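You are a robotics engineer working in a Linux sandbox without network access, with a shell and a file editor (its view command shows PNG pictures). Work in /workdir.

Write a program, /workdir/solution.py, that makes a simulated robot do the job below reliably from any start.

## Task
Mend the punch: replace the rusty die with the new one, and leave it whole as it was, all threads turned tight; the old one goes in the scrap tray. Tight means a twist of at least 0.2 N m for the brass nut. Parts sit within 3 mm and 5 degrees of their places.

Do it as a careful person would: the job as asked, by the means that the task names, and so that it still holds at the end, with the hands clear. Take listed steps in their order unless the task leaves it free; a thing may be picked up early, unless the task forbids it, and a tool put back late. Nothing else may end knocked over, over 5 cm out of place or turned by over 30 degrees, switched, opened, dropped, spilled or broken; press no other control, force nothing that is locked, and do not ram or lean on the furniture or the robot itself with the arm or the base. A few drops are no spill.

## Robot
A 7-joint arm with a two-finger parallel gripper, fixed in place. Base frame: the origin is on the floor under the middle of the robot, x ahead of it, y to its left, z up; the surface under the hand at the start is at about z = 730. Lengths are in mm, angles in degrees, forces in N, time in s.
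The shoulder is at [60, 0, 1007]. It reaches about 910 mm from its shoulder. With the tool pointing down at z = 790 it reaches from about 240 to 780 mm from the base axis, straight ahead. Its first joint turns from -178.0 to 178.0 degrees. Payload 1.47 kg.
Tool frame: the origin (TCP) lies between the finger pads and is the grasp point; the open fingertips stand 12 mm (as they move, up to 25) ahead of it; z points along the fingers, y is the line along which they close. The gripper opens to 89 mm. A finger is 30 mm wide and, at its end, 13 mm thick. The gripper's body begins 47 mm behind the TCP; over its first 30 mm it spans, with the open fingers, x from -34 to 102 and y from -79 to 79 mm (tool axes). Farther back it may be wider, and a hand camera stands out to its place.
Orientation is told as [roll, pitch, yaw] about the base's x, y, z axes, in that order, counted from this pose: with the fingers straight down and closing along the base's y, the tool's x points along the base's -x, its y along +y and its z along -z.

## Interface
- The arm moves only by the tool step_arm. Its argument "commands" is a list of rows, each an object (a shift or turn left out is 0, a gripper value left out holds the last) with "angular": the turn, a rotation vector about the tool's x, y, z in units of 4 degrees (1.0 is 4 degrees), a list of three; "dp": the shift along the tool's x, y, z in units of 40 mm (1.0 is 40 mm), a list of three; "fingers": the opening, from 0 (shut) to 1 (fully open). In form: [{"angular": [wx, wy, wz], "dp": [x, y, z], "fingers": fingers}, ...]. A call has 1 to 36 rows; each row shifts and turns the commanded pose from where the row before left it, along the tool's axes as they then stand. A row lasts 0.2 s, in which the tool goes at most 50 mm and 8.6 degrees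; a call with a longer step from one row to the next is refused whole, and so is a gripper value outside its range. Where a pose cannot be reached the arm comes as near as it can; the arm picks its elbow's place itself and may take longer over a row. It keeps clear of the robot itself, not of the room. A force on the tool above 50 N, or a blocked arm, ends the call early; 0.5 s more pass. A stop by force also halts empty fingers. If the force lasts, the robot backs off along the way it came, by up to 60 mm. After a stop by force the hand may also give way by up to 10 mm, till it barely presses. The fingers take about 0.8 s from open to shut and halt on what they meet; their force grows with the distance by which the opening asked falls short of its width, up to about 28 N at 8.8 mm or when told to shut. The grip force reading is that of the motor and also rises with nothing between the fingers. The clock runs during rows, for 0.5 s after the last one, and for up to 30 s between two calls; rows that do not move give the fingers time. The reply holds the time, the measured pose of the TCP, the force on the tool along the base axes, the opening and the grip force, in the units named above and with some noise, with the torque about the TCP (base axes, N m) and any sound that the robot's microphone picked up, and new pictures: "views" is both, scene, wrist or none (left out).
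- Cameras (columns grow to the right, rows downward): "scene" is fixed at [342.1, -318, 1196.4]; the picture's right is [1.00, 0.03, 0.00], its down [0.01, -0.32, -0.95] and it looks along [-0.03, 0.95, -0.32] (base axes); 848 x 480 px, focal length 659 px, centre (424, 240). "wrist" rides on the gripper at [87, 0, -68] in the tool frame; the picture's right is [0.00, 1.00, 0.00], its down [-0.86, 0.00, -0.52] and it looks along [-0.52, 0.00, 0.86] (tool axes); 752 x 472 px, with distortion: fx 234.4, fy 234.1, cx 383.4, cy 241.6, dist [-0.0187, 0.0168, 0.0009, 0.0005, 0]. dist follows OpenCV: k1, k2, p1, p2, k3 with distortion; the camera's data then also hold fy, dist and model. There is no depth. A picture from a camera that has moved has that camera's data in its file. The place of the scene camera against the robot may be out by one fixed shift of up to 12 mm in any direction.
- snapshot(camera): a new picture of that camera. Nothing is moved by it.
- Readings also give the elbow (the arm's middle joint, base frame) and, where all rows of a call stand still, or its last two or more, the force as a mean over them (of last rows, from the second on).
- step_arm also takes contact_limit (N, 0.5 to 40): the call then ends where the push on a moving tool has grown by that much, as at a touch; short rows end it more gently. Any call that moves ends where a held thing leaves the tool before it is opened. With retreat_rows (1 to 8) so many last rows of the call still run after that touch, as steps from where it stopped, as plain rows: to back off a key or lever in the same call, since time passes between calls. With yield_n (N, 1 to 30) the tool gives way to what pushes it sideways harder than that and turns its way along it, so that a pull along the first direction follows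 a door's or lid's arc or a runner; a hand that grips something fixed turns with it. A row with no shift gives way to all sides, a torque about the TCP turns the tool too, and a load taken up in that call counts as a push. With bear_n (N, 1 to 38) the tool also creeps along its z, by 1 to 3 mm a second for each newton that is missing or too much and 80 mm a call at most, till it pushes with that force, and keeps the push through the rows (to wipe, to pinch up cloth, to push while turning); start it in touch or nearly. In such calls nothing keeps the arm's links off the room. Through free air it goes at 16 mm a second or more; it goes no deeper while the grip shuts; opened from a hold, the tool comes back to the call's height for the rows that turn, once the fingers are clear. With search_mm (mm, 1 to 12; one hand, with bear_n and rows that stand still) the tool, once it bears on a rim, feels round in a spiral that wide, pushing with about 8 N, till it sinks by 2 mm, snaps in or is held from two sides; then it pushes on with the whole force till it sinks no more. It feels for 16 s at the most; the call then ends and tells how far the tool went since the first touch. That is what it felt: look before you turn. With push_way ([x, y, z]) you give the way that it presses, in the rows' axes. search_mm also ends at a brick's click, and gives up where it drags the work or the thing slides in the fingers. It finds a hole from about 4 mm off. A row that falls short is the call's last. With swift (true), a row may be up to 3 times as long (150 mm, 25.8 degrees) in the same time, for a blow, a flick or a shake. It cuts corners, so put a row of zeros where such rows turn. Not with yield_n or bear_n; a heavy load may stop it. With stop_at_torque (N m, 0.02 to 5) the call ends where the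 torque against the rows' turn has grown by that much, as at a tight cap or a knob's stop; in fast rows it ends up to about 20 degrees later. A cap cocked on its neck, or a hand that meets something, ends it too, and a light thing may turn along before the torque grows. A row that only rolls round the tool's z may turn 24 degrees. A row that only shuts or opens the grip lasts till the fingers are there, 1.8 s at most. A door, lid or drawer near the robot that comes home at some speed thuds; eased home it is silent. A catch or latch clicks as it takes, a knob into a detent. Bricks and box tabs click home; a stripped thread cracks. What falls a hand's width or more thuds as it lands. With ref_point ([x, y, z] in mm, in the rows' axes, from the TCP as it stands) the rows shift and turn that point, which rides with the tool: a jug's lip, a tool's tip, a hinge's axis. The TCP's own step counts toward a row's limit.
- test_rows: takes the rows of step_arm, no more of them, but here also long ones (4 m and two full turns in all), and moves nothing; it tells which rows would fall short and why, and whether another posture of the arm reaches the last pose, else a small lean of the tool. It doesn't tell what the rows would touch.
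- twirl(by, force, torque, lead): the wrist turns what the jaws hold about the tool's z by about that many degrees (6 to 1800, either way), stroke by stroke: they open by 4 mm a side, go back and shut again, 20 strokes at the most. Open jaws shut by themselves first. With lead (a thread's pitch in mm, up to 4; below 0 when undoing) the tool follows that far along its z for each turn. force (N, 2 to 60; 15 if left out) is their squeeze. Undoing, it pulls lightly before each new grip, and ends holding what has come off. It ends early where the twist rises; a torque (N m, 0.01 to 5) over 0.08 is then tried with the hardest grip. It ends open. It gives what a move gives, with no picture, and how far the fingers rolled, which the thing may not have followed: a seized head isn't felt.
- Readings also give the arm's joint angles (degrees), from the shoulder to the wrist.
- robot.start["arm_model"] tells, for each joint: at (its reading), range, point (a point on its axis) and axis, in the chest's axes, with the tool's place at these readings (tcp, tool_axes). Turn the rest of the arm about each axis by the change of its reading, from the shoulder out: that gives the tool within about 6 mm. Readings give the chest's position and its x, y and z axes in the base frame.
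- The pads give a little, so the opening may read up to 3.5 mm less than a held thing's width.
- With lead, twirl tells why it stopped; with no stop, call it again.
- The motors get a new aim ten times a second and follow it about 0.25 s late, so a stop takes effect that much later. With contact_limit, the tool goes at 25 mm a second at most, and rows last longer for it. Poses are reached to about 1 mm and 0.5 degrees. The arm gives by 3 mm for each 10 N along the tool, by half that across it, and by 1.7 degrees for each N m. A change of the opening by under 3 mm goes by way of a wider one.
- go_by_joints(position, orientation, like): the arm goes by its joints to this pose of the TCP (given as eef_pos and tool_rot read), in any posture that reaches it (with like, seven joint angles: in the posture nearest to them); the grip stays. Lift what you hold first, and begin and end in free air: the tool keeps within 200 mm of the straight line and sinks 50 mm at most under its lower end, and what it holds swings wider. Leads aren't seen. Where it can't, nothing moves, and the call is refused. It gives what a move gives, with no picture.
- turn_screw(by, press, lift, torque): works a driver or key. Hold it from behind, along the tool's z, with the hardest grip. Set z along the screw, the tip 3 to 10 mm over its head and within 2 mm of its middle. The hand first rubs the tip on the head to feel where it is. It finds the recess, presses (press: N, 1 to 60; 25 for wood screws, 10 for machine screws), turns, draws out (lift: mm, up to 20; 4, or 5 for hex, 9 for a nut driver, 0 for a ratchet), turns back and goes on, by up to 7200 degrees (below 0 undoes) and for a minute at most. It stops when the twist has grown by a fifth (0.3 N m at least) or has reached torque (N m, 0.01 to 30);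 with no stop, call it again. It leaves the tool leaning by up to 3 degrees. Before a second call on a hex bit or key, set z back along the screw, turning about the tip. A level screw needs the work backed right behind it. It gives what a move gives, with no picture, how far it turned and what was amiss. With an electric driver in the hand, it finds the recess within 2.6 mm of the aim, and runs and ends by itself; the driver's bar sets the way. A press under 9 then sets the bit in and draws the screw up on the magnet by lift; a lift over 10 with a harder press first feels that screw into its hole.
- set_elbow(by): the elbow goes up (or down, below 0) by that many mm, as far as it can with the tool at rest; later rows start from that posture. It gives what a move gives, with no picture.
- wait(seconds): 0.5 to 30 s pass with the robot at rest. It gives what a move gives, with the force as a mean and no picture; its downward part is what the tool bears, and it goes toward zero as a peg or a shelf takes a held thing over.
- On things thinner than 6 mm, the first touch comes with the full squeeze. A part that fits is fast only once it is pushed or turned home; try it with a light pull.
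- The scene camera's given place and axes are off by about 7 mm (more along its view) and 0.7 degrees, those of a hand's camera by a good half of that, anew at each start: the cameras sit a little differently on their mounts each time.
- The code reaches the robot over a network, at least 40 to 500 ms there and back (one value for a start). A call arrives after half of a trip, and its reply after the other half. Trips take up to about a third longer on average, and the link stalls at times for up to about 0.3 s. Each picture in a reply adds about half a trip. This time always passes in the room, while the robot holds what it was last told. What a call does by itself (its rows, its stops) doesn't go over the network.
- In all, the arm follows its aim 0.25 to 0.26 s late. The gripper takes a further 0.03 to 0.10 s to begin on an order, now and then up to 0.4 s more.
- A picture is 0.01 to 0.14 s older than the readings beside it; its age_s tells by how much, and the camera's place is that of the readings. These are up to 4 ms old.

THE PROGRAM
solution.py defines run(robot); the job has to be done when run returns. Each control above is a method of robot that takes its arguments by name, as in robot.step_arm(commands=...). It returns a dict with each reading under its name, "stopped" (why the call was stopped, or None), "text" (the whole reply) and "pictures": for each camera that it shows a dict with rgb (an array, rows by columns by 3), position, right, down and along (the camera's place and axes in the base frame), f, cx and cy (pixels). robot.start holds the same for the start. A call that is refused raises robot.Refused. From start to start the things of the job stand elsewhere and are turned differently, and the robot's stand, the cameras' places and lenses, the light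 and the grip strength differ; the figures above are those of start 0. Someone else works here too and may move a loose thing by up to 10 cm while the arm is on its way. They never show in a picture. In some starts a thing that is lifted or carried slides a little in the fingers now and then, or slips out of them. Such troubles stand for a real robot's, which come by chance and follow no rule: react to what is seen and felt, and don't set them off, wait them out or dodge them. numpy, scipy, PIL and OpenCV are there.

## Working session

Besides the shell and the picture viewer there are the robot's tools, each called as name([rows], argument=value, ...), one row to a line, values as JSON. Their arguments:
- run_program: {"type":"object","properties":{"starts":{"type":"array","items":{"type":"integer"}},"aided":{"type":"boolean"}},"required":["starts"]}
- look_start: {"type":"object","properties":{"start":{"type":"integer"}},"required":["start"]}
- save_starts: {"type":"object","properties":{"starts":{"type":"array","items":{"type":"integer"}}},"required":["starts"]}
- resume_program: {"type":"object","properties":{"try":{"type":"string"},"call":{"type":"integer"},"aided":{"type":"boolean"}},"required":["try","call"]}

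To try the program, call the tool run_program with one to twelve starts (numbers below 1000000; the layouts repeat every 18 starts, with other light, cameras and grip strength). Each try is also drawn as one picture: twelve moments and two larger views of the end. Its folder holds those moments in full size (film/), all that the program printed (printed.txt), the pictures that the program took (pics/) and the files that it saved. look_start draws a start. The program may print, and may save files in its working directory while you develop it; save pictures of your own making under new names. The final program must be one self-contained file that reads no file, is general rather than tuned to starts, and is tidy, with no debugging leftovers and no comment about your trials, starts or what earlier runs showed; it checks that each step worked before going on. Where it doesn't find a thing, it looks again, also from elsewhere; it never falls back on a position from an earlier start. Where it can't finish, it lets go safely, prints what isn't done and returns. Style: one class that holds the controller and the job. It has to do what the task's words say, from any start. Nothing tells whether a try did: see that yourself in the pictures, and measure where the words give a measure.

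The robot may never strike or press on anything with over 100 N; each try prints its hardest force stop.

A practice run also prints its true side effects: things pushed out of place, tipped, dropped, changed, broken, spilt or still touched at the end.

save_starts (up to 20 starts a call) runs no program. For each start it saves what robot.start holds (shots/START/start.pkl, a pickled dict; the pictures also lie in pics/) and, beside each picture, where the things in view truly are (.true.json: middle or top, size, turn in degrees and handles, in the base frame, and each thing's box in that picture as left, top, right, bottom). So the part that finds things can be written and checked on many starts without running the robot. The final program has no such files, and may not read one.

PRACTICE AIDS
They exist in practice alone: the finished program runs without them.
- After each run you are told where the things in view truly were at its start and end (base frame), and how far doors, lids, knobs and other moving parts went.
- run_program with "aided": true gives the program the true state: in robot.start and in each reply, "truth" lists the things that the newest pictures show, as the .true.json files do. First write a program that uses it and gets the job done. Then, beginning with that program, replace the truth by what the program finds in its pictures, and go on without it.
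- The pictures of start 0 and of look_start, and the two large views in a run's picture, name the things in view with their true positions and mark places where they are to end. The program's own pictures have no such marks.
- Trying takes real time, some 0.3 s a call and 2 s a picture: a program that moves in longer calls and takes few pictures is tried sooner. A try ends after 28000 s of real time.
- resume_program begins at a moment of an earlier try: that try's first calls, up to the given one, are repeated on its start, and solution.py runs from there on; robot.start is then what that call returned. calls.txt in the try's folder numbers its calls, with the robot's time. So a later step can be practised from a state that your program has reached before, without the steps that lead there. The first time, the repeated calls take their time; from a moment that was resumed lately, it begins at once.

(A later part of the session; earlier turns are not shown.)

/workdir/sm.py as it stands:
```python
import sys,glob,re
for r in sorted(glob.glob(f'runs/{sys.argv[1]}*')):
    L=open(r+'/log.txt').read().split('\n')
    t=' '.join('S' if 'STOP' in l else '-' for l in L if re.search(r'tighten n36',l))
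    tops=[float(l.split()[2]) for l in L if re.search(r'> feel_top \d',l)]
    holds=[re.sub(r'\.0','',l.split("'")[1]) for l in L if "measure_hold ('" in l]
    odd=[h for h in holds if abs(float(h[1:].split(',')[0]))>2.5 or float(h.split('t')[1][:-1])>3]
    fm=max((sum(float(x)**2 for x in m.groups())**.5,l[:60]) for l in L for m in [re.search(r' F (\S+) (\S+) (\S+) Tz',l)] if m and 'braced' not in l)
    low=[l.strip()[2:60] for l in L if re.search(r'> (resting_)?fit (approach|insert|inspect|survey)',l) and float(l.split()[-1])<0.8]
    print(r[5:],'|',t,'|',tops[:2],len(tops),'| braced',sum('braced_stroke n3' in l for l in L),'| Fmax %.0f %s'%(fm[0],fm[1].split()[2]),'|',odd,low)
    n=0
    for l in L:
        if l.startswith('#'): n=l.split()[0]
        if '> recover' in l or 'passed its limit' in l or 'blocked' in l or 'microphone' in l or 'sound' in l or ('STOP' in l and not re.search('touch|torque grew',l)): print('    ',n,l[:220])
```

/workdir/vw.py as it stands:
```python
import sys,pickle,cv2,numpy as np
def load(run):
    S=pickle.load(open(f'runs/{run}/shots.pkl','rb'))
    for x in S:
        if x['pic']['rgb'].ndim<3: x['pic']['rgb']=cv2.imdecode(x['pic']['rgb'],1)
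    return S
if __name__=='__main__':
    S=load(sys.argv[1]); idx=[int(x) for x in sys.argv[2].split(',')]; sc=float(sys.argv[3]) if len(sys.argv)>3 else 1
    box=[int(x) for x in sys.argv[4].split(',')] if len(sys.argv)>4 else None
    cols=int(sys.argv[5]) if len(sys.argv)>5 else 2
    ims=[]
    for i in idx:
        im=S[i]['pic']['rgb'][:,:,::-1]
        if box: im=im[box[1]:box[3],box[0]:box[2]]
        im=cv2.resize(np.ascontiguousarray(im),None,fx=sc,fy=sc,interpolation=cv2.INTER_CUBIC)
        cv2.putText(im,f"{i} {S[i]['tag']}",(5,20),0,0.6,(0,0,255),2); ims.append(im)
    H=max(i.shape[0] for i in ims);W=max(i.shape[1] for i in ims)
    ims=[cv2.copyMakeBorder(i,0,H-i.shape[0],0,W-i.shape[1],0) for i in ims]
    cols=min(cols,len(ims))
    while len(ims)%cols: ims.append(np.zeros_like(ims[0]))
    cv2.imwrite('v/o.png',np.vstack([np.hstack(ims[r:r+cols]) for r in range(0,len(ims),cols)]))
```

```bash
cd /workdir && sed -n 1,420p p2.py
```

```text
# ---------------------------------------------------------------------------- the job

BENCH = 730.0  # height of the work surface
MAP_CELL, MAP_CELLS = 4.0, 280  # the map of the bench around the punch
WRIST, REACH = 247.0, 705.0  # from the hand's origin to the wrist, and from there to the shoulder
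NUT_OPENING = 35.0  # clears the nut, and the knob beside it
PITCH, STROKE = 1.5, 288.0  # the thread's pitch, and the turn that one grip gives
LEAD = PITCH * STROKE / 360
SURE = 0.72  # a fit with this score has found its part


class PunchRepair:
    """Drives the arm through the job.

    InterruptedError means that a step has to be tried again, RuntimeError that it cannot be done.
    """

    def __init__(self, robot):
        self.robot, self.state = robot, robot.start
        self.shoulder = np.add(robot.start['chest position'], robot.start['arm_model']['point'][1])
        self.mount = np.eye(4)  # the true wrist camera in the frame of the reported one
        self.punch = None
        self.bench = BENCH
        self.things = []  # all that has been located, each with its shape and place
        self.wood = np.zeros((MAP_CELLS, MAP_CELLS), bool)  # where bare bench has been seen
        self.held = self.hold = None  # the part in the fingers, and its pose in the hand

    # ------------------------------------------------------------------------ moving

    @property
    def hand(self):
        result = pose(self.state['eef_pos'])
        result[:3, :3] = Rotation.from_euler('xyz', self.state['tool_rot'], degrees=True).as_matrix()
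        return result

    @property
    def opening(self):
        return self.state['gripper_width']

    @property
    def wrist_angle(self):
        return self.state['joint angles'][6]

    @staticmethod
    def row(shift=(0, 0, 0), turn=(0, 0, 0)):
        """One command from a shift and a turn along the hand's axes."""
        return {'dp': (apply(FLIP, shift) / 40).tolist(), 'angular': (apply(FLIP, turn) / 4).tolist()}

    def roll_rows(self, angle, rate, rise=0.0):
        count = max(1, int(np.ceil(abs(angle) / rate)))
        return [self.row(UP * rise / count, UP * angle / count)] * count

    def send(self, rows, **options):
        """Run the rows and see that a held part is still there. True if nothing stopped them."""
        for first in range(0, len(rows), 36):
            self.state = self.robot.step_arm(commands=rows[first:first + 36], **options)
            if self.held and self.opening < self.held.shape.width - 5:
                part, self.held = self.held, None
                part.place = self.hand @ self.hold
                raise InterruptedError(f'the {part.name} slipped out of the fingers')
            if self.state['stopped']:
                return False
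        return True

    def set_fingers(self, opening):
        self.send([{'fingers': min(opening / 89, 1.0)}] + [{}] * (opening == 0))

    def let_go(self, opening):
        if self.held:
            self.held.place, self.held = self.hand @ self.hold, None
        self.set_fingers(opening)

    def within_reach(self, hand):
        """The pose, leant outward as far as the arm needs to reach it."""
        outward = hand[:3, 3] - self.shoulder
        axis = np.cross(outward, UP) / norm(outward[:2])
        for lean in np.arange(0, 45, 0.5):
            leant = pose(turn=axis * lean) @ hand
            leant[:3, 3] = hand[:3, 3]
            if norm(apply(leant, UP * WRIST) - self.shoulder) < REACH:
                break
        return leant

    def spin_to(self, goal):
        """The turn about the vertical that leads to the goal, and the wrist's angle after it."""
        bearings = [np.degrees(np.arctan2(*(frame[:3, 3] - self.shoulder)[1::-1]))
                    for frame in (self.hand, goal)]
        wrist = self.wrist_angle + wrap(bearings[1] - bearings[0])
        spin = wrap(yaw_of(goal) - yaw_of(self.hand))
        if abs(spin) > 15 and abs(wrist - spin) > 180:
            spin -= 360 * np.sign(spin)
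        return spin, wrist - spin

    @staticmethod
    def route(start, goal, spin, step):
        """Poses at even steps along the straight line from the start to the goal."""
        shift, lean = goal[:3, 3] - start[:3, 3], lean_of(goal) - lean_of(start)
        count = int(np.ceil(max(1, norm(shift) / step, np.hypot(spin, norm(lean)) / 7.5)))
        return [pose(start[:3, 3] + shift * share, lean_of(start) + lean * share)
                @ level(yaw=yaw_of(start) + spin * share)
                for share in np.arange(1, count + 1) / count]

    def follow(self, poses, longest=45, **options):
        rows, last = [], self.hand
        for goal in poses:
            for step in self.route(last, goal, wrap(yaw_of(goal) - yaw_of(last)), longest):
                change, last = inv(last) @ step, step
                rows.append(self.row(change[:3, 3], rotation_of(change)))
        return self.send(rows, **options)

    def move(self, goal, step=25, **options):
        return self.follow(self.route(self.hand, goal, self.spin_to(goal)[0], step), **options)

    def settle(self, goal):
        """Correct the hand's pose until it is as near to the goal as the arm gets."""
        for _ in range(4):
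            error = inv(self.hand) @ goal
            if norm(error[:2, 3]) < 0.6 and abs(error[2, 3]) < 1.5 and norm(rotation_of(error)) < 0.7:
                break
            self.move(goal, contact_limit=8)

    def rise(self, by, force=14):
        """Go straight up, feeling for a catch. True if there was none."""
        return self.move(self.within_reach(lifted(self.hand, by)), 5, contact_limit=force)

    def lower(self, goal, force, **options):
        """Go down to the goal or to a touch, and tell how far above the goal the hand ended."""
        self.move(goal, 4, contact_limit=force, **options)
        return self.hand[2, 3] - goal[2, 3]

    def travel(self, goal):
        """Go to the goal just above all known things; returns the height that had to be added.

        The way along the bench, and all turning, keep to the robot's side of the punch,
        away from the tall things that stand behind it.
        """
        for _ in range(3):
            start, spin = self.hand, self.spin_to(goal)[0]
            if gap(start, goal) < 60 and abs(spin) < 30:
                poses = self.route(start, goal, spin, 18)
            else:
                out, back = self.in_lane(start), self.in_lane(goal)
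                poses = [*self.route(start, out, 0, 18), *self.route(out, back, spin, 18),
                         *self.route(back, goal, 0, 18)]
            poses = [self.within_reach(step) for step in [start, *poses]]
            needed = np.array([self.safe_height(step) for step in poses])
            needed[0] = max(needed[0], start[2, 3])
            way = np.cumsum([0] + [gap(a, b) + 3 for a, b in zip(poses, poses[1:])])
            heights = (needed - 0.8 * np.maximum(abs(way - way[:, None]) - 15, 0)).max(1)
            end = max(needed[-1], goal[2, 3])
            heights = np.maximum(heights, end - 0.8 * (way[-1] - way))
            poses = [self.within_reach(lifted(step, z - step[2, 3]))
                     for step, z in zip([*poses, poses[-1]], [*heights, end])]
            if self.follow(poses, 24) or norm(self.hand[:3, 3] - poses[-1][:3, 3]) < 4:
                return
            self.rise(25)
        raise RuntimeError('the way of the hand is blocked')

    def in_lane(self, frame):
        local = inv(self.punch) @ frame
        if local[1, 3] * apply(inv(self.punch), self.shoulder)[1] < 0:
            local[1, 3] = 0
        return self.punch @ local

    # ------------------------------------------------------------------------ the bench

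    def on_bench(self, frame):
        return level(*frame[:2, 3], self.bench, yaw_of(frame))

    def map_points(self):
        steps = (np.arange(MAP_CELLS) - MAP_CELLS // 2) * MAP_CELL
        return apply(self.punch, at_height(np.stack(np.meshgrid(steps, steps, indexing='ij'), -1), 0))

    def read_map(self, grid, points):
        cells = apply(inv(self.punch), points)[..., :2] / MAP_CELL + MAP_CELLS // 2
        return grid[tuple(np.moveaxis(np.clip(cells.round().astype(int), 0, MAP_CELLS - 1), -1, 0))]

    def map_bench(self, views):
        """Note where the bench is bare, and take what hides it behind the punch for tall."""
        points = self.map_points()
        for view in views:
            bare = sample(view.masks['wood'], project(view, points)) > 0.9
            steep = norm((points - eye_of(view))[..., :2], axis=-1) < 2 * (eye_of(view)[2] - self.bench)
            self.wood |= ndimage.binary_opening(bare & steep & in_sight(view, points), iterations=2)
        local = apply(inv(self.punch), points)
        front = local[..., 1] * np.sign(apply(inv(self.punch), self.shoulder)[1]) > -55
        strange = ~(self.wood | front | (self.height_at(points, 25) > self.bench))
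        self.clutter = self.bench + 8 * MAP_CELL * np.maximum(ndimage.distance_transform_edt(strange) - 2, 0)

    def height_at(self, points, margin, skip=None):
        """The height of the known things at these places, with their outlines grown by the margin."""
        heights = np.full(points.shape[:-1], self.bench)
        for thing in self.things:
            if thing.place is None or thing is self.held or thing is skip:
                continue
            xy = apply(inv(self.on_bench(thing.place)), points)[..., :2]
            for body in thing.shape.solids:
                covered = inside(body.outline, xy, margin)
                for hole in body.holes:
                    covered &= ~inside(hole, xy, -margin)
                top = apply(thing.place, at_height(body.outline, body.top))[:, 2].max()
                heights[covered] = np.maximum(heights[covered], top)
        return heights

    def low_points(self):
        """Points under the hand and under what it holds, in the hand frame."""
        points = list(hand_underside(self.opening))
        if self.held:
            points.append(apply(self.hold, self.held.shape.low))
        return np.vstack(points)

    def safe_height(self, hand):
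        """The lowest height at which a hand in this pose may pass."""
        points = apply(hand, self.low_points())
        floor = np.maximum(self.height_at(points, 18) + 13, self.bench + 36)
        return hand[2, 3] + (floor - points[:, 2]).max()

    def crowding(self, hand, opening, skip=None):
        """By how many mm a hand in this pose comes too near to the things around it."""
        total = 0.0
        for points, margin in zip(hand_underside(opening), (2, 8)):
            points = apply(hand, points)
            heights = np.maximum(self.height_at(points, margin, skip), self.read_map(self.clutter, points))
            total += np.clip(heights + margin - 2 - points[:, 2], 0, 40).max()
        return total

    def easiest(self, hands, opening, skip=None):
        """Of these hand poses, the one with the most room and the least turning."""
        def cost(hand):
            spin, wrist = self.spin_to(hand)
            return self.crowding(hand, opening, skip) + abs(spin) / 100 + max(abs(wrist) - 150, 0) / 8
        return min(map(self.within_reach, hands), key=cost)

    def free_spot(self):
        """A place on bare bench for the held part, near the punch and with room for the hand."""
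        shape, points = self.held.shape, self.map_points()
        bare = self.wood & (self.height_at(points, 0) == self.bench)
        room = ndimage.distance_transform_edt(bare) * MAP_CELL
        outline = np.vstack([shape.low, hand_underside(shape.width + 16)[0]])
        yaw = 180 * round(wrap(yaw_of(self.hand @ self.hold) - yaw_of(self.punch)) / 180)
        spots = []
        for u in np.arange(-380, 381, 10):
            for v in np.arange(-100, 101, 10):
                spot = self.punch @ level(u, v, 0, yaw)
                margin = self.read_map(room, apply(spot, outline)).min()
                distance = norm(spot[:2, 3] - self.shoulder[:2])
                if margin >= 12 and 280 < distance < REACH - 20:
                    cost = np.hypot(u, v) + 8 * max(36 - margin, 0) + gap(spot, self.in_lane(spot))
                    spots.append((cost + max(distance - 600, 0), spot))
        for _, spot in sorted(spots, key=lambda entry: entry[0]):
            if self.crowding(lifted(spot, shape.grip), shape.width + 16) < 0.5:
                return spot
        raise RuntimeError(f'no free place for the {self.held.name}')

    # ------------------------------------------------------------------------ looking

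    def look(self, past_held=True):
        self.send([{}], views='wrist')
        cover = gripper(self.opening)
        if self.held and past_held:
            corners = apply(self.hold, self.held.shape.low)
            cover.append(solid(box(*np.abs(corners[:, :2]).max(0) + 3), corners[:, 2].min(), 0))
        view = make_view(self.state['pictures']['wrist'], self.hand, cover)
        view.mount = self.mount
        return view

    def spot_punch(self, view, centre, radius):
        return best_fit(view, PUNCH, scan(view, PUNCH, centre, radius, self.bench), FLAT, ZOOM)

    def find_punch(self):
        """Find the punch roughly; if the first pictures do not show it, look around."""
        pictures = self.robot.start['pictures']
        views = [make_view(pictures['wrist'], self.hand, gripper(self.opening)), make_view(pictures['scene'])]
        for bearing in (None, None, 60, 20, 100, -20):
            if bearing is not None:
                self.move(level(*self.shoulder[:2], self.bench + 330, bearing) @ level(380))
            found = self.spot_punch(views.pop(0) if views else self.look(), self.shoulder, 750)
            if found.score > 0.6:
                return found.place
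        raise RuntimeError('the punch is not to be seen')

    def survey(self):
        """Look at the punch from all round, to fix its place and the camera's, and map the bench."""
        self.punch = self.find_punch()
        side = np.sign(apply(inv(self.punch), self.shoulder)[1])
        views, fits = [], []
        for u, v, z, yaw in ((0, 0, 230, 90), (-70, 0, 165, 0), (90, 0, 165, 0), (0, -30, 145, -90),
                             (70, 0, 165, 180), (-90, 0, 165, 180)):
            self.move(self.within_reach(self.punch @ level(yaw=90 + 90 * side) @ level(u, v, z, yaw)), 40)
            views.append(self.look())
            fits.append(self.spot_punch(views[-1], self.punch[:3, 3], 45))
            if len(views) == 1 and fits[0].score > SURE:
                self.punch = fits[0].place
        pairs = [pair for found in fits if found.score > SURE for pair in found.pairs]
        found = fit(views, PUNCH, self.punch, FLAT, MOUNT, (100, 10, 3, 2, 2), pairs)
        if found.score < SURE:
            raise RuntimeError('the views of the punch do not agree')
        self.punch, self.mount = found.place, found.mount
        for view in views:
            view.mount = self.mount
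        return views

    def add(self, name, shape, home=None, present=True):
        """Make a thing known; its home is its place in the punch."""
        home = None if home is None else self.punch @ home
        self.things.append(Record(name=name, shape=shape, home=home, place=home if present else None))
        return self.things[-1]

    def detect(self, view, part, centre, radius, floors=(0,)):
        """The best match for the part in this view that is not another known thing."""
        others = [thing.place for thing in self.things
                  if thing is not part and thing.shape is part.shape and thing.place is not None]
        best = Record(place=None, score=0.0)
        for floor in floors:
            for guess in scan(view, part.shape, centre, radius, self.bench + floor):
                found = resting_fit(view, part.shape, [guess])
                if found.score <= best.score or any(gap(found.place, other) < 20 for other in others):
                    continue
                among_things = self.height_at(found.place[:3, 3][None], 25, part)[0] > self.bench
                if among_things or (floor == 0 and bench_around(view, part.shape, found.place) > 0.45):
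                    best = found
        return best

    def search(self, part):
        """Look for a part from above its last known place, and then from all along the bench."""
        last = self.punch if part.place is None else self.on_bench(part.place)
        u, v = (inv(self.punch) @ self.in_lane(last))[:2, 3]
        stations = [(u, v, 170, 0), (u, v, 170, 180), (u, v, 200, 90)]
        stations += [(u, 0, 220, yaw) for u in (-220, 220) for yaw in (0, 180)]
        for station in stations:
            self.travel(self.punch @ level(*station))
            view = self.look()
            found = self.detect(view, part, self.hand[:3, 3], 330)
            if found.score < 0.85 and part.shape is not TRAY:
                raised = self.detect(view, part, self.punch[:3, 3], 110, (6, 22, 40, 54, 66, 80))
                found = max(found, raised, key=lambda match: match.score)
            if found.score > SURE:
                return found.place
        raise RuntimeError(f'the {part.name} is not to be seen')

    def approach(self, part, hand_for, height):
        """Hover over a thing that has just been seen from there; returns the hand's pose at it."""
        for _ in range(8):
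            if part.place is None:
                part.place = self.search(part)
            self.travel(lifted(hand_for(), height))
            view = self.look()
            found = resting_fit(view, part.shape, [part.place])
            if found.score < SURE:
                found = self.detect(view, part, part.place[:3, 3], 150)
            if found.score < SURE:
                part.place = self.search(part)
                continue
            part.place = found.place
            goal = hand_for()
            if gap(goal, self.hand) < 8 and abs(self.spin_to(goal)[0]) < 15:
                return goal
        raise RuntimeError(f'the {part.name} cannot be located')

    def measure_hold(self):
        """See how the part sits in the fingers now."""
        view, shape = self.look(past_held=False), self.held.shape
        seen = fit([view], shape, view.hand @ self.hold)
        guesses = [np.eye(4)]
        if seen.score < 0.8:
            guesses = [pose((x, 0, z), (0, pitch, 0)) for x in (0, -7, 7) for z in (0, -5)
                       for pitch in (0, -12, 12)]
        slid = max((fit([view], shape, view.hand @ self.hold @ guess, (5, 1, 4, 1, 8, 1))
                    for guess in guesses), key=lambda found: found.score)
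        if slid.score > seen.score + 0.05:
            seen = slid
        if seen.score > 0.55:
            self.hold = inv(view.hand) @ seen.place

    # ------------------------------------------------------------------------ handling parts

    def grasp_pose(self, part):
        turns = (0, 180) if part.shape.turn else range(0, 360, 30)
        place = part.place
        if not part.shape.turn:
            place = place @ level(yaw=yaw_of(self.punch) - yaw_of(place))
        return self.easiest([place @ level(z=part.shape.grip, yaw=turn) for turn in turns],
                            part.shape.width + 14, part)

    def close_on(self, part):
        """Shut the fingers and check that they hold something as wide as the part."""
        self.set_fingers(0)
        if not -3.5 < self.opening - part.shape.width < 2:
            raise InterruptedError(f'the fingers missed the {part.name}')
        self.held, self.hold = part, inv(self.hand) @ part.place
        if not part.shape.turn:
            self.hold = self.hold @ level(yaw=-yaw_of(self.hold))

    def pick(self, part):
        self.set_fingers(89)
        goal = self.approach(part, lambda: self.grasp_pose(part), 40)
        self.set_fingers(part.shape.width + 14)
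        self.settle(goal @ level(z=part.shape.face - part.shape.grip + 30))
        short = self.lower(goal, 5)
        if short > 7:
            raise InterruptedError(f'the fingers met something above the {part.name}')
        if self.state['stopped']:
            self.rise(1.5)
        self.close_on(part)
        self.lift_clear()

    def lift_clear(self):
        """Draw the held part straight up, off the posts or out of the nest."""
        top = self.hand[2, 3] + 12
        if gap(self.held.place, self.punch) < 70:
            top = self.bench + (40 if self.held is self.die or self.held is self.rusty else 85) - self.hold[2, 3]
        for _ in range(4):
            if self.hand[2, 3] > top - 2 or self.rise(top - self.hand[2, 3]):
                return
        raise RuntimeError(f'the {self.held.name} is stuck')

    def hover(self, place, height):
        """Bring the held part over a place; returns the pose of the hand that puts it there."""
        self.travel(lifted(place @ inv(self.hold), height))
        self.measure_hold()
```

```bash
cd /workdir && sed -n 420,900p p2.py; cat dev.py; cat mk.py; cat exp.py
```

```text
        self.measure_hold()
        return place @ inv(self.hold)

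    def set_down(self, goal, floor):
        """Lower the held part from above the goal onto a floor at this height, and let go."""
        goal = self.within_reach(goal)
        goal = lifted(goal, floor - apply(goal, self.low_points())[:, 2].min())
        self.move(lifted(goal, self.hand[2, 3] - goal[2, 3]))
        if self.lower(lifted(goal, -5), 3) > 12:
            self.rise(15)
            raise InterruptedError(f'something is in the way of the {self.held.name}')
        part = self.held
        self.let_go(self.opening + 12)
        part.place = lifted(self.on_bench(part.place), floor - self.bench)
        self.rise(32)

    def park(self):
        spot = self.free_spot()
        try:
            self.set_down(self.hover(spot, 20), self.bench)
        except InterruptedError:
            if self.held:
                self.wood &= norm(self.map_points() - spot[:3, 3], axis=-1) > 30
            raise

    def tray_pose(self, hold):
        """The pose of the hand that brings a part, held like this, to the floor of the tray."""
        return self.easiest([self.tray.place @ level(z=6, yaw=turn) @ inv(hold)
                             for turn in range(0, 360, 90)], min(self.opening + 30, 89))

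    def in_tray(self, part):
        found = self.detect(self.look(), part, self.tray.place[:3, 3], 60, (4,))
        if found.score < 0.6 or not inside(box(45, 35), (inv(self.tray.place) @ found.place)[:2, 3]):
            return False
        part.place = found.place
        return True

    def scrap(self):
        """Lay the held part into the tray and see that it lies there."""
        part = self.held
        self.approach(self.tray, lambda: self.tray_pose(self.hold), 70)
        self.measure_hold()
        self.set_down(self.tray_pose(self.hold), self.bench + 4)
        self.set_fingers(89)
        self.rise(30)
        if not self.in_tray(part):
            raise InterruptedError(f'the {part.name} is not seen in the tray')

    def enter(self, place, entry):
        """Hold the part just above the height at which it meets its guides."""
        part = self.held
        goal = self.hover(place, entry + 8)
        offset = self.hold[:3, 3] + UP * part.shape.grip
        if norm(lean_of(self.hold)) > 6 or abs(offset[0]) > 5 or not -5 < offset[2] < 2:
            self.park()
            raise InterruptedError(f'the {part.name} needs a better grip')
        self.settle(lifted(goal, entry + 2.5))
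        return goal

    def push_home(self, goal, force, slack):
        """Go down the guides, feeling for them where the part catches."""
        short = self.lower(lifted(goal, -2), force) - 2
        for _ in range(2):
            if short < slack:
                return
            self.send([{}] * 3, bear_n=force, search_mm=3)
            short = self.hand[2, 3] - goal[2, 3]
            if short >= slack:
                short = self.lower(lifted(self.hand, -short - 2), force) - 2
        if short >= slack:
            self.lift_clear()
            raise InterruptedError(f'the {self.held.name} does not go in')

    def insert(self, entry):
        """Put the held part in its place in the punch and see that it lies there."""
        part = self.held
        self.push_home(self.enter(part.home, entry), 7, 2)
        self.let_go(self.opening + 12)
        self.rise(40)
        self.set_fingers(89)
        found = resting_fit(self.look(), part.shape, [part.home])
        error = inv(part.home) @ found.place
        part.place = found.place
        if found.score < 0.6 or norm(error[:3, 3]) > 2.6 or norm(rotation_of(error)) > 4:
            raise InterruptedError(f'the {part.name} does not lie in its place')

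    def transfer(self, part, deliver, *arguments):
        """Take a part and deliver it, starting over after each mishap."""
        for _ in range(7):
            try:
                if not self.held:
                    self.pick(part)
                return deliver(*arguments)
            except InterruptedError as mishap:
                self.recover(mishap)
        raise RuntimeError(f'the {part.name} could not be put in its place')

    def recover(self, mishap):
        print(f'Trying again: {mishap}.')
        if not self.held:
            self.set_fingers(self.opening + 10)
            self.rise(30)

    # ------------------------------------------------------------------------ the nuts

    def centre_on(self, nut, rise=0.0):
        """The level hand pose at a nut on its post, turned as the hand is now."""
        return level(*nut.home[:2, 3], nut.home[2, 3] + NUT.grip + rise, yaw_of(self.hand))

    def wind(self, wrist):
        """Roll the hand until the wrist joint is near this angle."""
        self.send(self.roll_rows(self.wrist_angle - wrist, 23))

    def regrip(self, nut, wrist, rise=0.0):
        self.let_go(NUT_OPENING)
        self.wind(wrist)
        self.move(self.centre_on(nut, rise))
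        self.set_fingers(0)
        if self.opening < NUT.width - 4:
            raise InterruptedError('the nut is no longer on its post')

    def braced_stroke(self, nut, press):
        """Undo a nut that slips in the fingers.

        With the hand tilted and one fingertip pressed on the head beside the nut, that finger
        bears on the knurl harder than the gripper alone can squeeze.
        """
        side = np.sign((inv(self.punch) @ nut.home)[0, 3])
        pivot = {'ref_point': [0, 0, 18]}

        def axes():
            along = -side * level(yaw=yaw_of(self.hand))[:3, 0]
            return np.array([along, np.cross(UP, along), UP])

        def step(shift, turn):
            to_hand = self.hand[:3, :3].T @ axes().T
            return self.row(to_hand @ shift, to_hand @ turn)

        start = level(*self.centre_on(nut, 2)[:3, 3], yaw_of(self.punch) - 95)
        self.move(start)
        self.settle(start)
        self.send([step((0, 0, 0), (-3, 4, 0)), {'fingers': 0}, {}], **pivot)
        for count in range(20):
            force = axes() @ self.state['force']
            offset = axes() @ (apply(self.hand, -18 * UP) - nut.home[:3, 3])
            along = 0.3 * (force[0] - 0.7 * press) if 4 <= count <= 6 else 0.9 * (3 - offset[0])
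            shift = along, 0.15 * force[1], np.clip(0.35 * (force[2] - press), -5, 5)
            if not self.send([step(shift, (0, 0, 5 * (count >= 6)))], **pivot):
                break
        self.relax()
        self.set_fingers(NUT_OPENING)
        self.relax()
        self.move(self.centre_on(nut, 2))

    def relax(self):
        """Give way until nothing pushes on the hand."""
        for _ in range(5):
            if norm(self.state['force']) < 3:
                break
            self.send([self.row(self.hand[:3, :3].T @ self.state['force'] / 3)])

    def loosen(self, nut):
        for press in (0, 20, 24, 28, 28):
            if press:
                self.braced_stroke(nut, press)
            else:
                self.regrip(nut, 110)
                self.send(self.roll_rows(75, 5))
            self.regrip(nut, max(self.wrist_angle, -60))
            if self.send(self.roll_rows(42, 6), stop_at_torque=0.14):
                return
            self.set_fingers(NUT_OPENING)
        raise RuntimeError('a nut is too tight for the fingers')

    def feel_top(self, nut):
        """The hand's height when its fingertips rest on a nut, on both sides of the post."""
        self.let_go(NUT_OPENING)
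        self.move(self.centre_on(nut, 28))
        self.set_fingers(12)
        self.lower(self.centre_on(nut, 6), 2)
        self.send([{}] * 6, bear_n=4)
        height = self.hand[2, 3]
        self.move(lifted(self.hand, 7))
        self.set_fingers(NUT_OPENING)
        return height

    def go_to_nut(self, nut):
        self.set_fingers(NUT_OPENING)
        self.travel(self.centre_on(nut, 28))

    def straddle(self, nut, rise=0.0):
        """Bring the open fingers down on both sides of a nut."""
        self.settle(self.centre_on(nut, rise + 17))
        if self.lower(self.centre_on(nut, rise), 5) > 4:
            self.rise(8)
            self.settle(self.centre_on(nut, rise + 17))
            if self.lower(self.centre_on(nut, rise), 5) > 4:
                raise RuntimeError('the fingers do not pass over a nut')

    def unscrew(self, nut, rise=0.0):
        """Turn a loose nut, which stands that much above its seat, off its post and hold it."""
        for _ in range(14):
            self.regrip(nut, 145, min(rise, 8.5))
            self.send(self.roll_rows(STROKE, 23, LEAD))
            rise += LEAD
            if rise > 7 and self.rise(8, 5):
                nut.place = self.hand @ level(z=-NUT.grip)
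                self.close_on(nut)
                return self.lift_clear()
        raise RuntimeError('a nut does not come off')

    def take_off(self, nut):
        """Note how high a nut stands, unscrew it and leave it on the bench."""
        self.go_to_nut(nut)
        nut.seated = self.feel_top(nut)
        self.straddle(nut)
        self.loosen(nut)
        try:
            self.unscrew(nut)
        except InterruptedError as mishap:
            self.recover(mishap)
        self.transfer(nut, self.park)

    def screw_on(self):
        """Start the held nut on its post and turn it down to just above its seat.

        A nut that went further on its own would lever the head up at the other post.
        """
        nut = self.held
        self.travel(self.centre_on(nut, 25))
        self.wind(-145)
        place = level(*nut.home[:3, 3], yaw_of(self.hand @ self.hold))
        self.push_home(lifted(self.enter(place, 14), 9), 4, 2.5)
        for tolerance in (0.45, 0.45, 0.45, 0.45, 0.8, 1.2):
            rise = self.feel_top(nut) - nut.seated
            if rise < -3:
                nut.place = None
                raise InterruptedError('a nut has not stayed on its post')
            if rise < tolerance:
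                nut.place = nut.home
                return
            self.straddle(nut, rise)
            depth = 0.92 * (rise - 0.2)
            strokes = int(np.ceil(depth / LEAD))
            for count in range(strokes):
                self.regrip(nut, -145, rise - depth * count / strokes)
                self.send(self.roll_rows(-360 * depth / PITCH / strokes, 23, -depth / strokes - 0.5))
        self.unscrew(nut, rise)
        raise InterruptedError('a nut does not run down its thread')

    def tighten(self, nut):
        """Do a nut up until it bears more than the torque asked, and on as far as the grip holds."""
        self.go_to_nut(nut)
        self.straddle(nut)
        for torque in (0.28, 0.28, 0.28, 0.25, 0.23):
            self.regrip(nut, -90)
            self.send(self.roll_rows(-108, 3), stop_at_torque=torque)
            if 'torque' in (self.state['stopped'] or ''):
                self.send(self.roll_rows(-36, 3))
                self.set_fingers(NUT_OPENING)
                self.rise(28)
                return
        raise RuntimeError('a nut does not get tight')

    def tighten_nuts(self):
        for nut in self.nuts * 2:
            self.tighten(nut)

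    # ------------------------------------------------------------------------ the whole job

    def prepare(self):
        views = self.survey()
        self.add('punch', BASE, np.eye(4))
        self.rusty = self.add('rusty die', RUSTY_DIE, level(z=22))
        self.pad = self.add('pad', PAD, level(z=40))
        self.head = self.add('head', HEAD, level(z=43))
        self.nuts = [self.add('nut', NUT, level(u, 0, 66)) for u in POSTS]
        self.die = self.add('new die', NEW_DIE, level(z=22), present=False)
        self.tray = self.add('scrap tray', TRAY)
        for part in (self.die, self.tray):
            for view in views:
                found = self.detect(view, part, self.punch[:3, 3], 420)
                if found.score > 0.82:
                    part.place = found.place
                    break
            else:
                part.place = self.search(part)
        self.map_bench(views)

    def inspect(self):
        """See that the old die is still in the tray and the punch whole, and take the hand away."""
        self.set_fingers(89)
        self.approach(self.tray, lambda: self.tray_pose(level(z=-RUSTY_DIE.grip)), 70)
        if not self.in_tray(self.rusty):
            self.transfer(self.rusty, self.scrap)
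        for yaw in (90, 0, 180):
            self.travel(self.punch @ level(0, 0, 165, yaw))
            if fit([self.look()], PUNCH, self.punch).score > SURE:
                return
        raise RuntimeError('the punch does not look as it did')

    def steps(self):
        return [('finding the parts', self.prepare),
                ('taking off the first nut', lambda: self.take_off(self.nuts[0])),
                ('taking off the second nut', lambda: self.take_off(self.nuts[1])),
                ('taking off the head', lambda: self.transfer(self.head, self.park)),
                ('taking off the pad', lambda: self.transfer(self.pad, self.park)),
                ('scrapping the rusty die', lambda: self.transfer(self.rusty, self.scrap)),
                ('fitting the new die', lambda: self.transfer(self.die, self.insert, 9)),
                ('fitting the pad', lambda: self.transfer(self.pad, self.insert, 40)),
                ('fitting the head', lambda: self.transfer(self.head, self.insert, 26)),
                ('fitting the first nut', lambda: self.transfer(self.nuts[0], self.screw_on)),
                ('fitting the second nut', lambda: self.transfer(self.nuts[1], self.screw_on)),
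                ('tightening the nuts', self.tighten_nuts),
                ('the last check', self.inspect)]

    def withdraw(self):
        """Put down what is held, and lift the open hand clear."""
        with suppress(InterruptedError, RuntimeError, self.robot.Refused):
            if self.held:
                self.park()
        with suppress(InterruptedError, self.robot.Refused):
            if self.held:
                self.lower(lifted(self.hand, -150), 3)
            self.let_go(self.opening + 9)
            self.rise(60)

    def run(self):
        steps = self.steps()
        for number, (_, step) in enumerate(steps):
            try:
                step()
            except (InterruptedError, RuntimeError, self.robot.Refused) as problem:
                self.withdraw()
                print(f'Stopped: {problem}. Not done: {", ".join(name for name, _ in steps[number:])}.')
                return
        print('The punch has its new die, and the rusty one is in the scrap tray.')


def run(robot):
    PunchRepair(robot).run()


# ======== development logging (not part of the final program) ========
import pickle, sys, traceback, time
LOG=open('log.txt','w'); SHOTS=[]; CALLS=[0]; SNAP={}
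def _ps(T): return 'None' if T is None else '(%.1f,%.1f,%.1f|%.1f,t%.1f)'%(*T[:3,3],yaw_of(T),norm(lean_of(T)))
def _rel(job,T): return _ps(T if job.punch is None or T is None else inv(job.punch)@T)
def log(*a): print(*a,file=LOG,flush=True)
def _stack(): return '.'.join([f.name for f in traceback.extract_stack() if hasattr(PunchRepair,f.name) and f.name not in('run','send','follow','transfer','move','steps')][-3:])
class Spy:
    def __init__(s,r): s.r=r; s.start=r.start; s.Refused=r.Refused; s.job=None
    def step_arm(s,**k):
        o=s.r.step_arm(**k); CALLS[0]+=1; j=s.job; j.state=o
        log('#%d'%CALLS[0],o['clock'],_stack(),'n%d'%len(k['commands']),_rel(j,j.hand),'F',*o.get('mean force',o['force']),'Tz',o['torque'][2],'w',o['gripper_width'],'q7',round(o['joint angles'][6]),('STOP '+o['stopped'].split('; the comm')[0][:110].replace('stopped in ','').replace('the force on the tool changed by as much as was asked','touch')) if o['stopped'] else '',*[x[:200] for x in o['text'].split('\n') if x.startswith(('sound','heard','search','felt','it ')) or 'microphone' in x])
        if 'wrist' in (o.get('pictures') or {}):
            p=dict(o['pictures']['wrist']); SHOTS.append({'tag':'%d %s'%(CALLS[0],_stack()),'cam':'wrist','pic':p,'truth':o.get('truth'),'eef_pos':o['eef_pos'],'tool_rot':o['tool_rot'],'w':o['gripper_width'],'mount':j.mount,'punch':j.punch,'hold':j.hold if j.held else None})
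            log('  PIC',len(SHOTS)-1,*[t['name'].replace('punch ','').replace('stripper ','').replace('brass ','')+_rel(j,level(*t['centre'][:2],t.get('foot_top_z',t['centre'][2:])[0],t['yaw'])).replace('t0.0','t%s'%t.get('tilt')) for t in o.get('truth') or [] if 'centre' in t and t['name'] not in('leaflet',) and norm(np.array(t['centre'][:2])-o['eef_pos'][:2])<30])
        return o
    def __getattr__(s,n): return getattr(s.r,n)
def _wrap(name,fmt):
    f=getattr(PunchRepair,name)
    def g(self,*a,**k):
        o=f(self,*a,**k); log('  >',name,fmt(self,a,o)); return o
    setattr(PunchRepair,name,g)
_wrap('survey',lambda j,a,o:(_ps(j.punch),np.round([*j.mount[:3,3],*rotation_of(j.mount)],2).tolist()))
_wrap('detect',lambda j,a,o:(a[1].name,a[4:],_rel(j,o.place),round(float(o.score),2)))
_wrap('measure_hold',lambda j,a,o:(_ps(j.hold),_rel(j,j.hand@j.hold)))
_wrap('approach',lambda j,a,o:(a[0].name,_rel(j,a[0].place)))
_wrap('free_spot',lambda j,a,o:_rel(j,o))
_wrap('feel_top',lambda j,a,o:round(o-730,2))
_wrap('recover',lambda j,a,o:str(a[0]))
for _n in ('resting_fit','fit'):
    def _mk(f,n):
        def g(*a,**k):
            o=f(*a,**k); c=sys._getframe(1).f_code.co_name
            if c in ('approach','insert','measure_hold','survey','inspect','check'): log('  >',n,c,_rel(JOB[0],o.place),round(float(o.score),2))
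            return o
        return g
    globals()[_n]=_mk(globals()[_n],_n)
JOB=[None]
STATES={}; RESUME=None
#RESUME
_SH=dict(BASE=BASE,NUT=NUT,HEAD=HEAD,PAD=PAD,NEW_DIE=NEW_DIE,RUSTY_DIE=RUSTY_DIE,TRAY=TRAY)
def _save(j,k):
    for t in j.things: t.key=[n for n,v in _SH.items() if v is t.shape][0]
    STATES[k]=(CALLS[0],pickle.dumps({a:b for a,b in vars(j).items() if a not in('robot','state')})); log('== step',k,'at call',CALLS[0])
def run(robot):
    s=Spy(robot); first=0
    if RESUME:
        import base64,zlib
        first,CALLS[0],blob=pickle.loads(zlib.decompress(base64.b64decode(RESUME)))
        j=PunchRepair.__new__(PunchRepair); j.__dict__.update(pickle.loads(blob)); j.robot=s; j.state=robot.start
        for t in j.things: t.shape=_SH[t.key]
        for t in j.nuts: t.__dict__.setdefault('seated',730+81+24.8)
    else: j=PunchRepair(s)
    s.job=JOB[0]=j; st=j.steps()
    PunchRepair.steps=lambda self:[(n,(lambda k=k,f=f:(_save(j,k),f()))) for k,(n,f) in enumerate(st) if k>=first]
    try: j.run()
    except Exception: traceback.print_exc(file=sys.stdout)
    finally:
        for x in SHOTS: x['pic']['rgb']=cv2.imencode('.png',x['pic']['rgb'])[1]
        pickle.dump(SHOTS,open('shots.pkl','wb')); pickle.dump(STATES,open('states.pkl','wb'))
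        if hasattr(j,'clutter'): cv2.imwrite('map.png',np.dstack([j.wood*255,np.clip(j.clutter-730,0,255),(j.height_at(j.map_points(),0)-730)*2.8]).astype(np.uint8))
import sys,pickle,base64,zlib,ast
d=open('dev.py').read()
if len(sys.argv)>2:
    k=int(sys.argv[2]); c,b=pickle.load(open(f'runs/{sys.argv[1]}/states.pkl','rb'))[k]; print('resume at call',c)
    d=d.replace('#RESUME','RESUME=%r'%base64.b64encode(zlib.compress(pickle.dumps((k,c,b)))))
s=open('p1.py').read()+open('p2.py').read()+('' if sys.argv[1:]==['final'] else d); ast.parse(s); open('solution.py','w').write(s)

RNG=np.random.default_rng(int(time.time()*1000)%2**31)
KEY={'new die':'die','pad':'stripper pad','head':'punch head','nut':'brass nut','rusty die':'rusty die'}
def _drop(self):
    part=self.held; wild=RNG.random()<0.6
    side=RNG.choice([-1,1])
    u,v=(side*RNG.uniform(40,120),RNG.uniform(-25,35)) if part.name!='nut' else (np.sign((inv(self.punch)@part.home)[0,3])*RNG.uniform(55,110),RNG.uniform(-20,30))
    if wild and RNG.random()<0.6: u=side*RNG.uniform(150,220); v=RNG.uniform(0,40)
    self.travel(self.punch@level(u,v,135,yaw_of(self.hand)-yaw_of(self.punch)))
    if wild:
        a=RNG.uniform(0,6.28); t=RNG.uniform(25,45)
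        self.move(lifted(self.hand,25)@pose(turn=(t*np.cos(a),t*np.sin(a),0)))
    self.let_go(self.opening+12); self.send([{}]*5); self.set_fingers(89)
    part.place=None
    self.move(self.punch@level(u,v,175,yaw_of(self.hand)-yaw_of(self.punch)))
    n=len(SHOTS)
    for yaw in (0,90,180):
        self.move(self.within_reach(self.punch@level(u,0,170,yaw)),40); self.look()
    ts=[t for s in SHOTS[n:] for t in s['truth'] if t['name']==KEY[part.name]]
    ts=[t for t in ts if not any(o is not part and o.shape is part.shape and o.place is not None and norm(o.place[:2,3]-t['centre'][:2])<8 for o in self.things)]
    if not ts: print('lost',part.name); return
    t=ts[0]; c=apply(inv(self.punch),t['centre'])
    for yaw in (180,90,0):
        self.move(self.within_reach(self.punch@level(c[0],np.clip(c[1],-90,30),125 if abs(c[0])<150 else 95,yaw))); self.look()
    self.move(self.within_reach(lifted(self.hand,40)))
    for s in SHOTS[n:]: s['drop']=(n,part.name,t,[(o.name,o.place) for o in self.things],self.wood.copy())
    print(part.name,'wild' if wild else 'level',np.round([u,v]),'->',np.round(c),t['tilt'])
    part.place=level(*t['centre'][:2],max(730,t['centre'][2]-9),t['yaw'])
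def _take(self,nut):
    self.go_to_nut(nut); self.straddle(nut); self.loosen(nut)
    self.unscrew(nut); _drop(self)
def _steps(self):
    T=lambda n:(lambda:self.transfer(getattr(self,n),lambda:_drop(self)))
    return [('p',self.prepare),('n',lambda:_take(self,self.nuts[0])),('n',lambda:_take(self,self.nuts[1])),('d',T('die')),('h',T('head')),('p',T('pad')),('r',T('rusty'))]
PunchRepair.steps=_steps
```

```bash
cd /workdir && python sm.py 028 2>&1 | cut -c1-220 | head -120; cat tv.py; cat dr.py
```

```text
028_start101 | S - S S S | [105.9, 106.2] 9 | braced 1 | Fmax 6 take_off.unscrew | [] ['resting_fit approach (-0.4,-0.2,22.0|-0.1,t0.0) 0.74', 'resting_fit approach (-150.2,-30.4,0.0|-0.3,t0.0) 0.0']
     #277 #277 494.2 insert.push_home n3 (-0.4,0.1,65.8|-179.9,t0.5) F -0.4 -0.63 1.57 Tz -0.02 w 50.2 q7 99 STOP row 3: it sank and bears again, or is held from two sides
028_start102 | - S S S S | [106.0, 105.9] 8 | braced 1 | Fmax 6 take_off.unscrew | [] []
028_start103 |  | [106.2, 106.0] 6 | braced 2 | Fmax 6 take_off.unscrew | [] ['resting_fit approach (102.8,2.2,87.0|-0.0,t1.0) 0.0', 'resting_fit approach (-56.3,-40.4,96.7|-30.2,t0.1) 0.0', 'resting_fit approach (-87.7,
     #326 #326 573.8 enter.hover.travel n17 (101.3,-0.5,122.5|179.9,t0.5) F 0.0 0.0 0.1 Tz -0.03 w 0.0 q7 96 STOP row 10: the held thing left the tool
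     #328   > recover the head slipped out of the fingers
     #461 #461 797.5 screw_on.travel n17 (-54.7,-42.2,123.6|-30.2,t0.2) F 1.0 0.0 -1.0 Tz 0.01 w 0.0 q7 -2 STOP row 10: the held thing left the tool
     #463   > recover the nut slipped out of the fingers
028_start104 | S S S S | [106.1, 106.0] 10 | braced 3 | Fmax 7 take_off.unscrew | [] []
028_start105 | - S - S S S | [106.3, 106.3] 10 | braced 1 | Fmax 5 tighten_nuts.tighten | [] []
     #256 #256 472.4 insert.push_home n3 (0.7,-0.5,50.0|-0.1,t0.6) F -0.48 -1.03 3.69 Tz -0.02 w 50.1 q7 -58 STOP row 3: it sank and bears again, or is held from two sides
     #276 #276 507.6 insert.push_home n3 (0.3,0.4,64.4|-0.1,t0.9) F -0.23 -1.1 2.1 Tz -0.02 w 49.7 q7 -56 STOP row 3: it sank and bears again, or is held from two sides
028_start106 | - S S S S | [106.3, 106.1] 11 | braced 1 | Fmax 6 screw_on | [] []
     #255 #255 528.1 insert.push_home n3 (1.3,-0.2,48.2|0.5,t0.6) F 0.11 -1.79 2.13 Tz -0.04 w 49.9 q7 -65 STOP row 3: it sank and bears again, or is held from two sides
028_start107 | - S S S S | [106.2, 106.0] 10 | braced 1 | Fmax 5 take_off.unscrew | [] ['resting_fit approach (170.9,-4.6,0.0|-0.2,t0.0) 0.0']
028_start111 |  | [] 0 | braced 0 | Fmax 1 prepare.survey | [] ['fit survey (32.0,-0.2,0.0|-7.1,t0.0) 0.0']
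028_start112 | - S - S S S | [106.3, 106.2] 9 | braced 2 | Fmax 9 take_off.unscrew | ['(0.4,0.2,-40.6|0.1,t4.5)'] ['resting_fit approach (84.9,135.4,25.6|15.2,t0.6) 0.15']
     #258 #258 535.9 enter.hover.travel n33 (86.1,132.4,52.8|-164.9,t0.3) F -0.9 0.5 1.2 Tz 0.03 w 0.0 q7 110 STOP row 3: the held thing left the tool
     #260   > recover the new die slipped out of the fingers
     #280   > recover the new die needs a better grip
     #297 #297 618.3 insert.push_home n3 (-1.2,-0.5,47.8|-0.1,t0.4) F 1.96 -1.98 2.43 Tz -0.06 w 49.9 q7 -26 STOP row 3: it sank and bears again, or is held from two sides
     #317 #317 659.3 insert.push_home n3 (-1.4,0.4,66.0|-0.3,t0.3) F -0.07 -0.78 1.52 Tz 0.03 w 49.8 q7 -28 STOP row 3: it sank and bears again, or is held from two sides
028_start117 | - S S S S | [106.4, 105.8] 10 | braced 1 | Fmax 7 take_off.unscrew | [] ['resting_fit approach (-86.9,-33.9,92.7|-174.1,t0.5) 0.03']
     #269 #269 503.4 enter.hover.travel n19 (-83.1,-35.5,116.4|-0.2,t0.2) F 2.0 -1.7 0.7 Tz 0.02 w 0.0 q7 -40 STOP row 13: the held thing left the tool
     #271   > recover the pad slipped out of the fingers
     #307 #307 575.0 insert.push_home n3 (-0.5,0.0,80.3|0.1,t0.4) F 0.02 -1.65 0.42 Tz -0.01 w 43.9 q7 -50 STOP row 3: it sank and bears again, or is held from two sides
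028_start118 | - S S S S | [106.0, 106.0] 10 | braced 2 | Fmax 9 take_off.unscrew | [] ['resting_fit approach (-205.9,-80.0,35.9|-1.8,t0.4) 0.09']
     #219 #219 398.0 park.hover.travel n17 (-200.4,-78.5,61.3|-0.1,t0.4) F -0.41 0.49 -0.18 Tz -0.04 w 0.0 q7 -23 STOP row 17: the held thing left the tool
     #221   > recover the pad slipped out of the fingers
     #339 #339 630.6 screw_on.push_home n3 (-49.6,0.9,100.6|101.8,t0.9) F 0.09 -0.92 2.99 Tz -0.02 w 25.4 q7 -115 STOP row 3: it sank and bears again, or is held from two sides
028_start119 | - S S - S S | [106.2, 106.2] 10 | braced 1 | Fmax 6 screw_on | ['(4.1,-0.4,-27.3|-0,t4.1)'] ['resting_fit approach (-57.9,-13.4,97.0|67.0,t13.3) 0.36', 'resting_fit approach (-51.5,1.1,76.4|44.1,t21.2) 0.7
     #114 #114 192.0 park.hover.travel n36 (-58.2,-8.3,126.0|67.0,t0.0) F 0.3 -0.2 0.1 Tz 0.03 w 0.3 q7 -120 STOP row 7: the held thing left the tool
     #116   > recover the nut slipped out of the fingers
     #246 #246 455.9 scrap.approach.travel n28 (-42.1,-0.4,120.4|-14.5,t2.7) F -1.6 1.4 0.0 Tz -0.01 w 0.0 q7 -44 STOP row 8: the held thing left the tool
     #248   > recover the rusty die slipped out of the fingers
     #320 #320 611.1 enter.hover.travel n20 (161.7,2.0,98.2|-179.9,t0.6) F -1.1 1.5 2.7 Tz -0.01 w 0.0 q7 94 STOP row 10: the held thing left the tool
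     #322   > recover the head slipped out of the fingers
import time,sys,pickle
from p1 import *
from vw import load
def hand_of(s):
    H=pose(s['eef_pos']); H[:3,:3]=Rotation.from_euler('xyz',s['tool_rot'],degrees=True).as_matrix(); return H
def V(s,mount=None):
    v=make_view(s['pic'],hand_of(s) if s['cam']=='wrist' else None,gripper(s['w'])); v.opening=s['w']
    mount=s.get('mount') if mount is None else mount
    if mount is not None and s['cam']=='wrist': v.mount=mount
    return v
def ps(T): return 'None' if T is None else '(%.1f,%.1f,%.1f|%.1f,t%.1f)'%(*T[:3,3],yaw_of(T),norm(lean_of(T)))
def ms(M): return np.round([*M[:3,3],*rotation_of(M)],2).tolist()
def draw(v,items,half=None,sc=2):
    im=cv2.resize(v.rgb[:,:,::-1].astype(np.uint8),None,fx=sc,fy=sc,interpolation=cv2.INTER_CUBIC)
    for sh,T in items:
        P,_=visible_edges(v,sh,T)
        for q in project(v,apply(T,P)): cv2.circle(im,tuple(np.round(((q+.5)*sc-.5)*16).astype(int).tolist()),12,(255,0,255),-1,cv2.LINE_AA,4)
    if half:
        c=(project(v,apply(items[0][1],[0,0,items[0][0].face]))*sc).astype(int); im=cv2.getRectSubPix(im,(2*half[0],2*half[1]),(float(c[0]),float(c[1])))
    return im
def sheet(ims,cols,name='v/o.png'):
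    ims=list(ims)
    while len(ims)%cols: ims.append(0*ims[0])
    cv2.imwrite(name,np.vstack([np.hstack(ims[i:i+cols]) for i in range(0,len(ims),cols)]))
STARTS=(1,2,4,6,7,8,9,12,13,15,16,17)
import sys,glob,re,pickle
from tv import *
ims=[]
for r in sorted(glob.glob(f'runs/{sys.argv[1]}*')):
    L=open(r+'/log.txt').read().split('\n'); S=None
    for i,l in enumerate(L):
        if 'left the tool' in l or ('slipped out' in l and not any('left the tool' in x for x in L[i-4:i])):
            S=S or load(r[5:]); print(r[5:],l[:100])
            name=[x for x in L[i:i+6] if '> recover' in x][0].split('the ')[1].split(' slipped')[0]
            pics=[int(x.split()[1]) for x in L[i:] if x.startswith('  PIC')][:2]
            for k in pics:
                s=S[k]; key={'new die':'die','pad':'stripper pad','head':'punch head','nut':'brass nut'}.get(name,name)
                ts=[t for t in s['truth'] if t['name']==key]
                print('    ',k,[(np.round(apply(inv(s['punch']),t['centre']),0).tolist(),t.get('tilt'),t['yaw']) for t in ts])
            im=np.ascontiguousarray(S[pics[0]]['pic']['rgb'][:,:,::-1]); cv2.putText(im,f'{r[14:]} {name} {pics[0]}',(5,25),0,.8,(0,0,255),2); ims.append(cv2.resize(im[:,100:652],None,fx=.7,fy=.7))
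sheet(ims,4)
```

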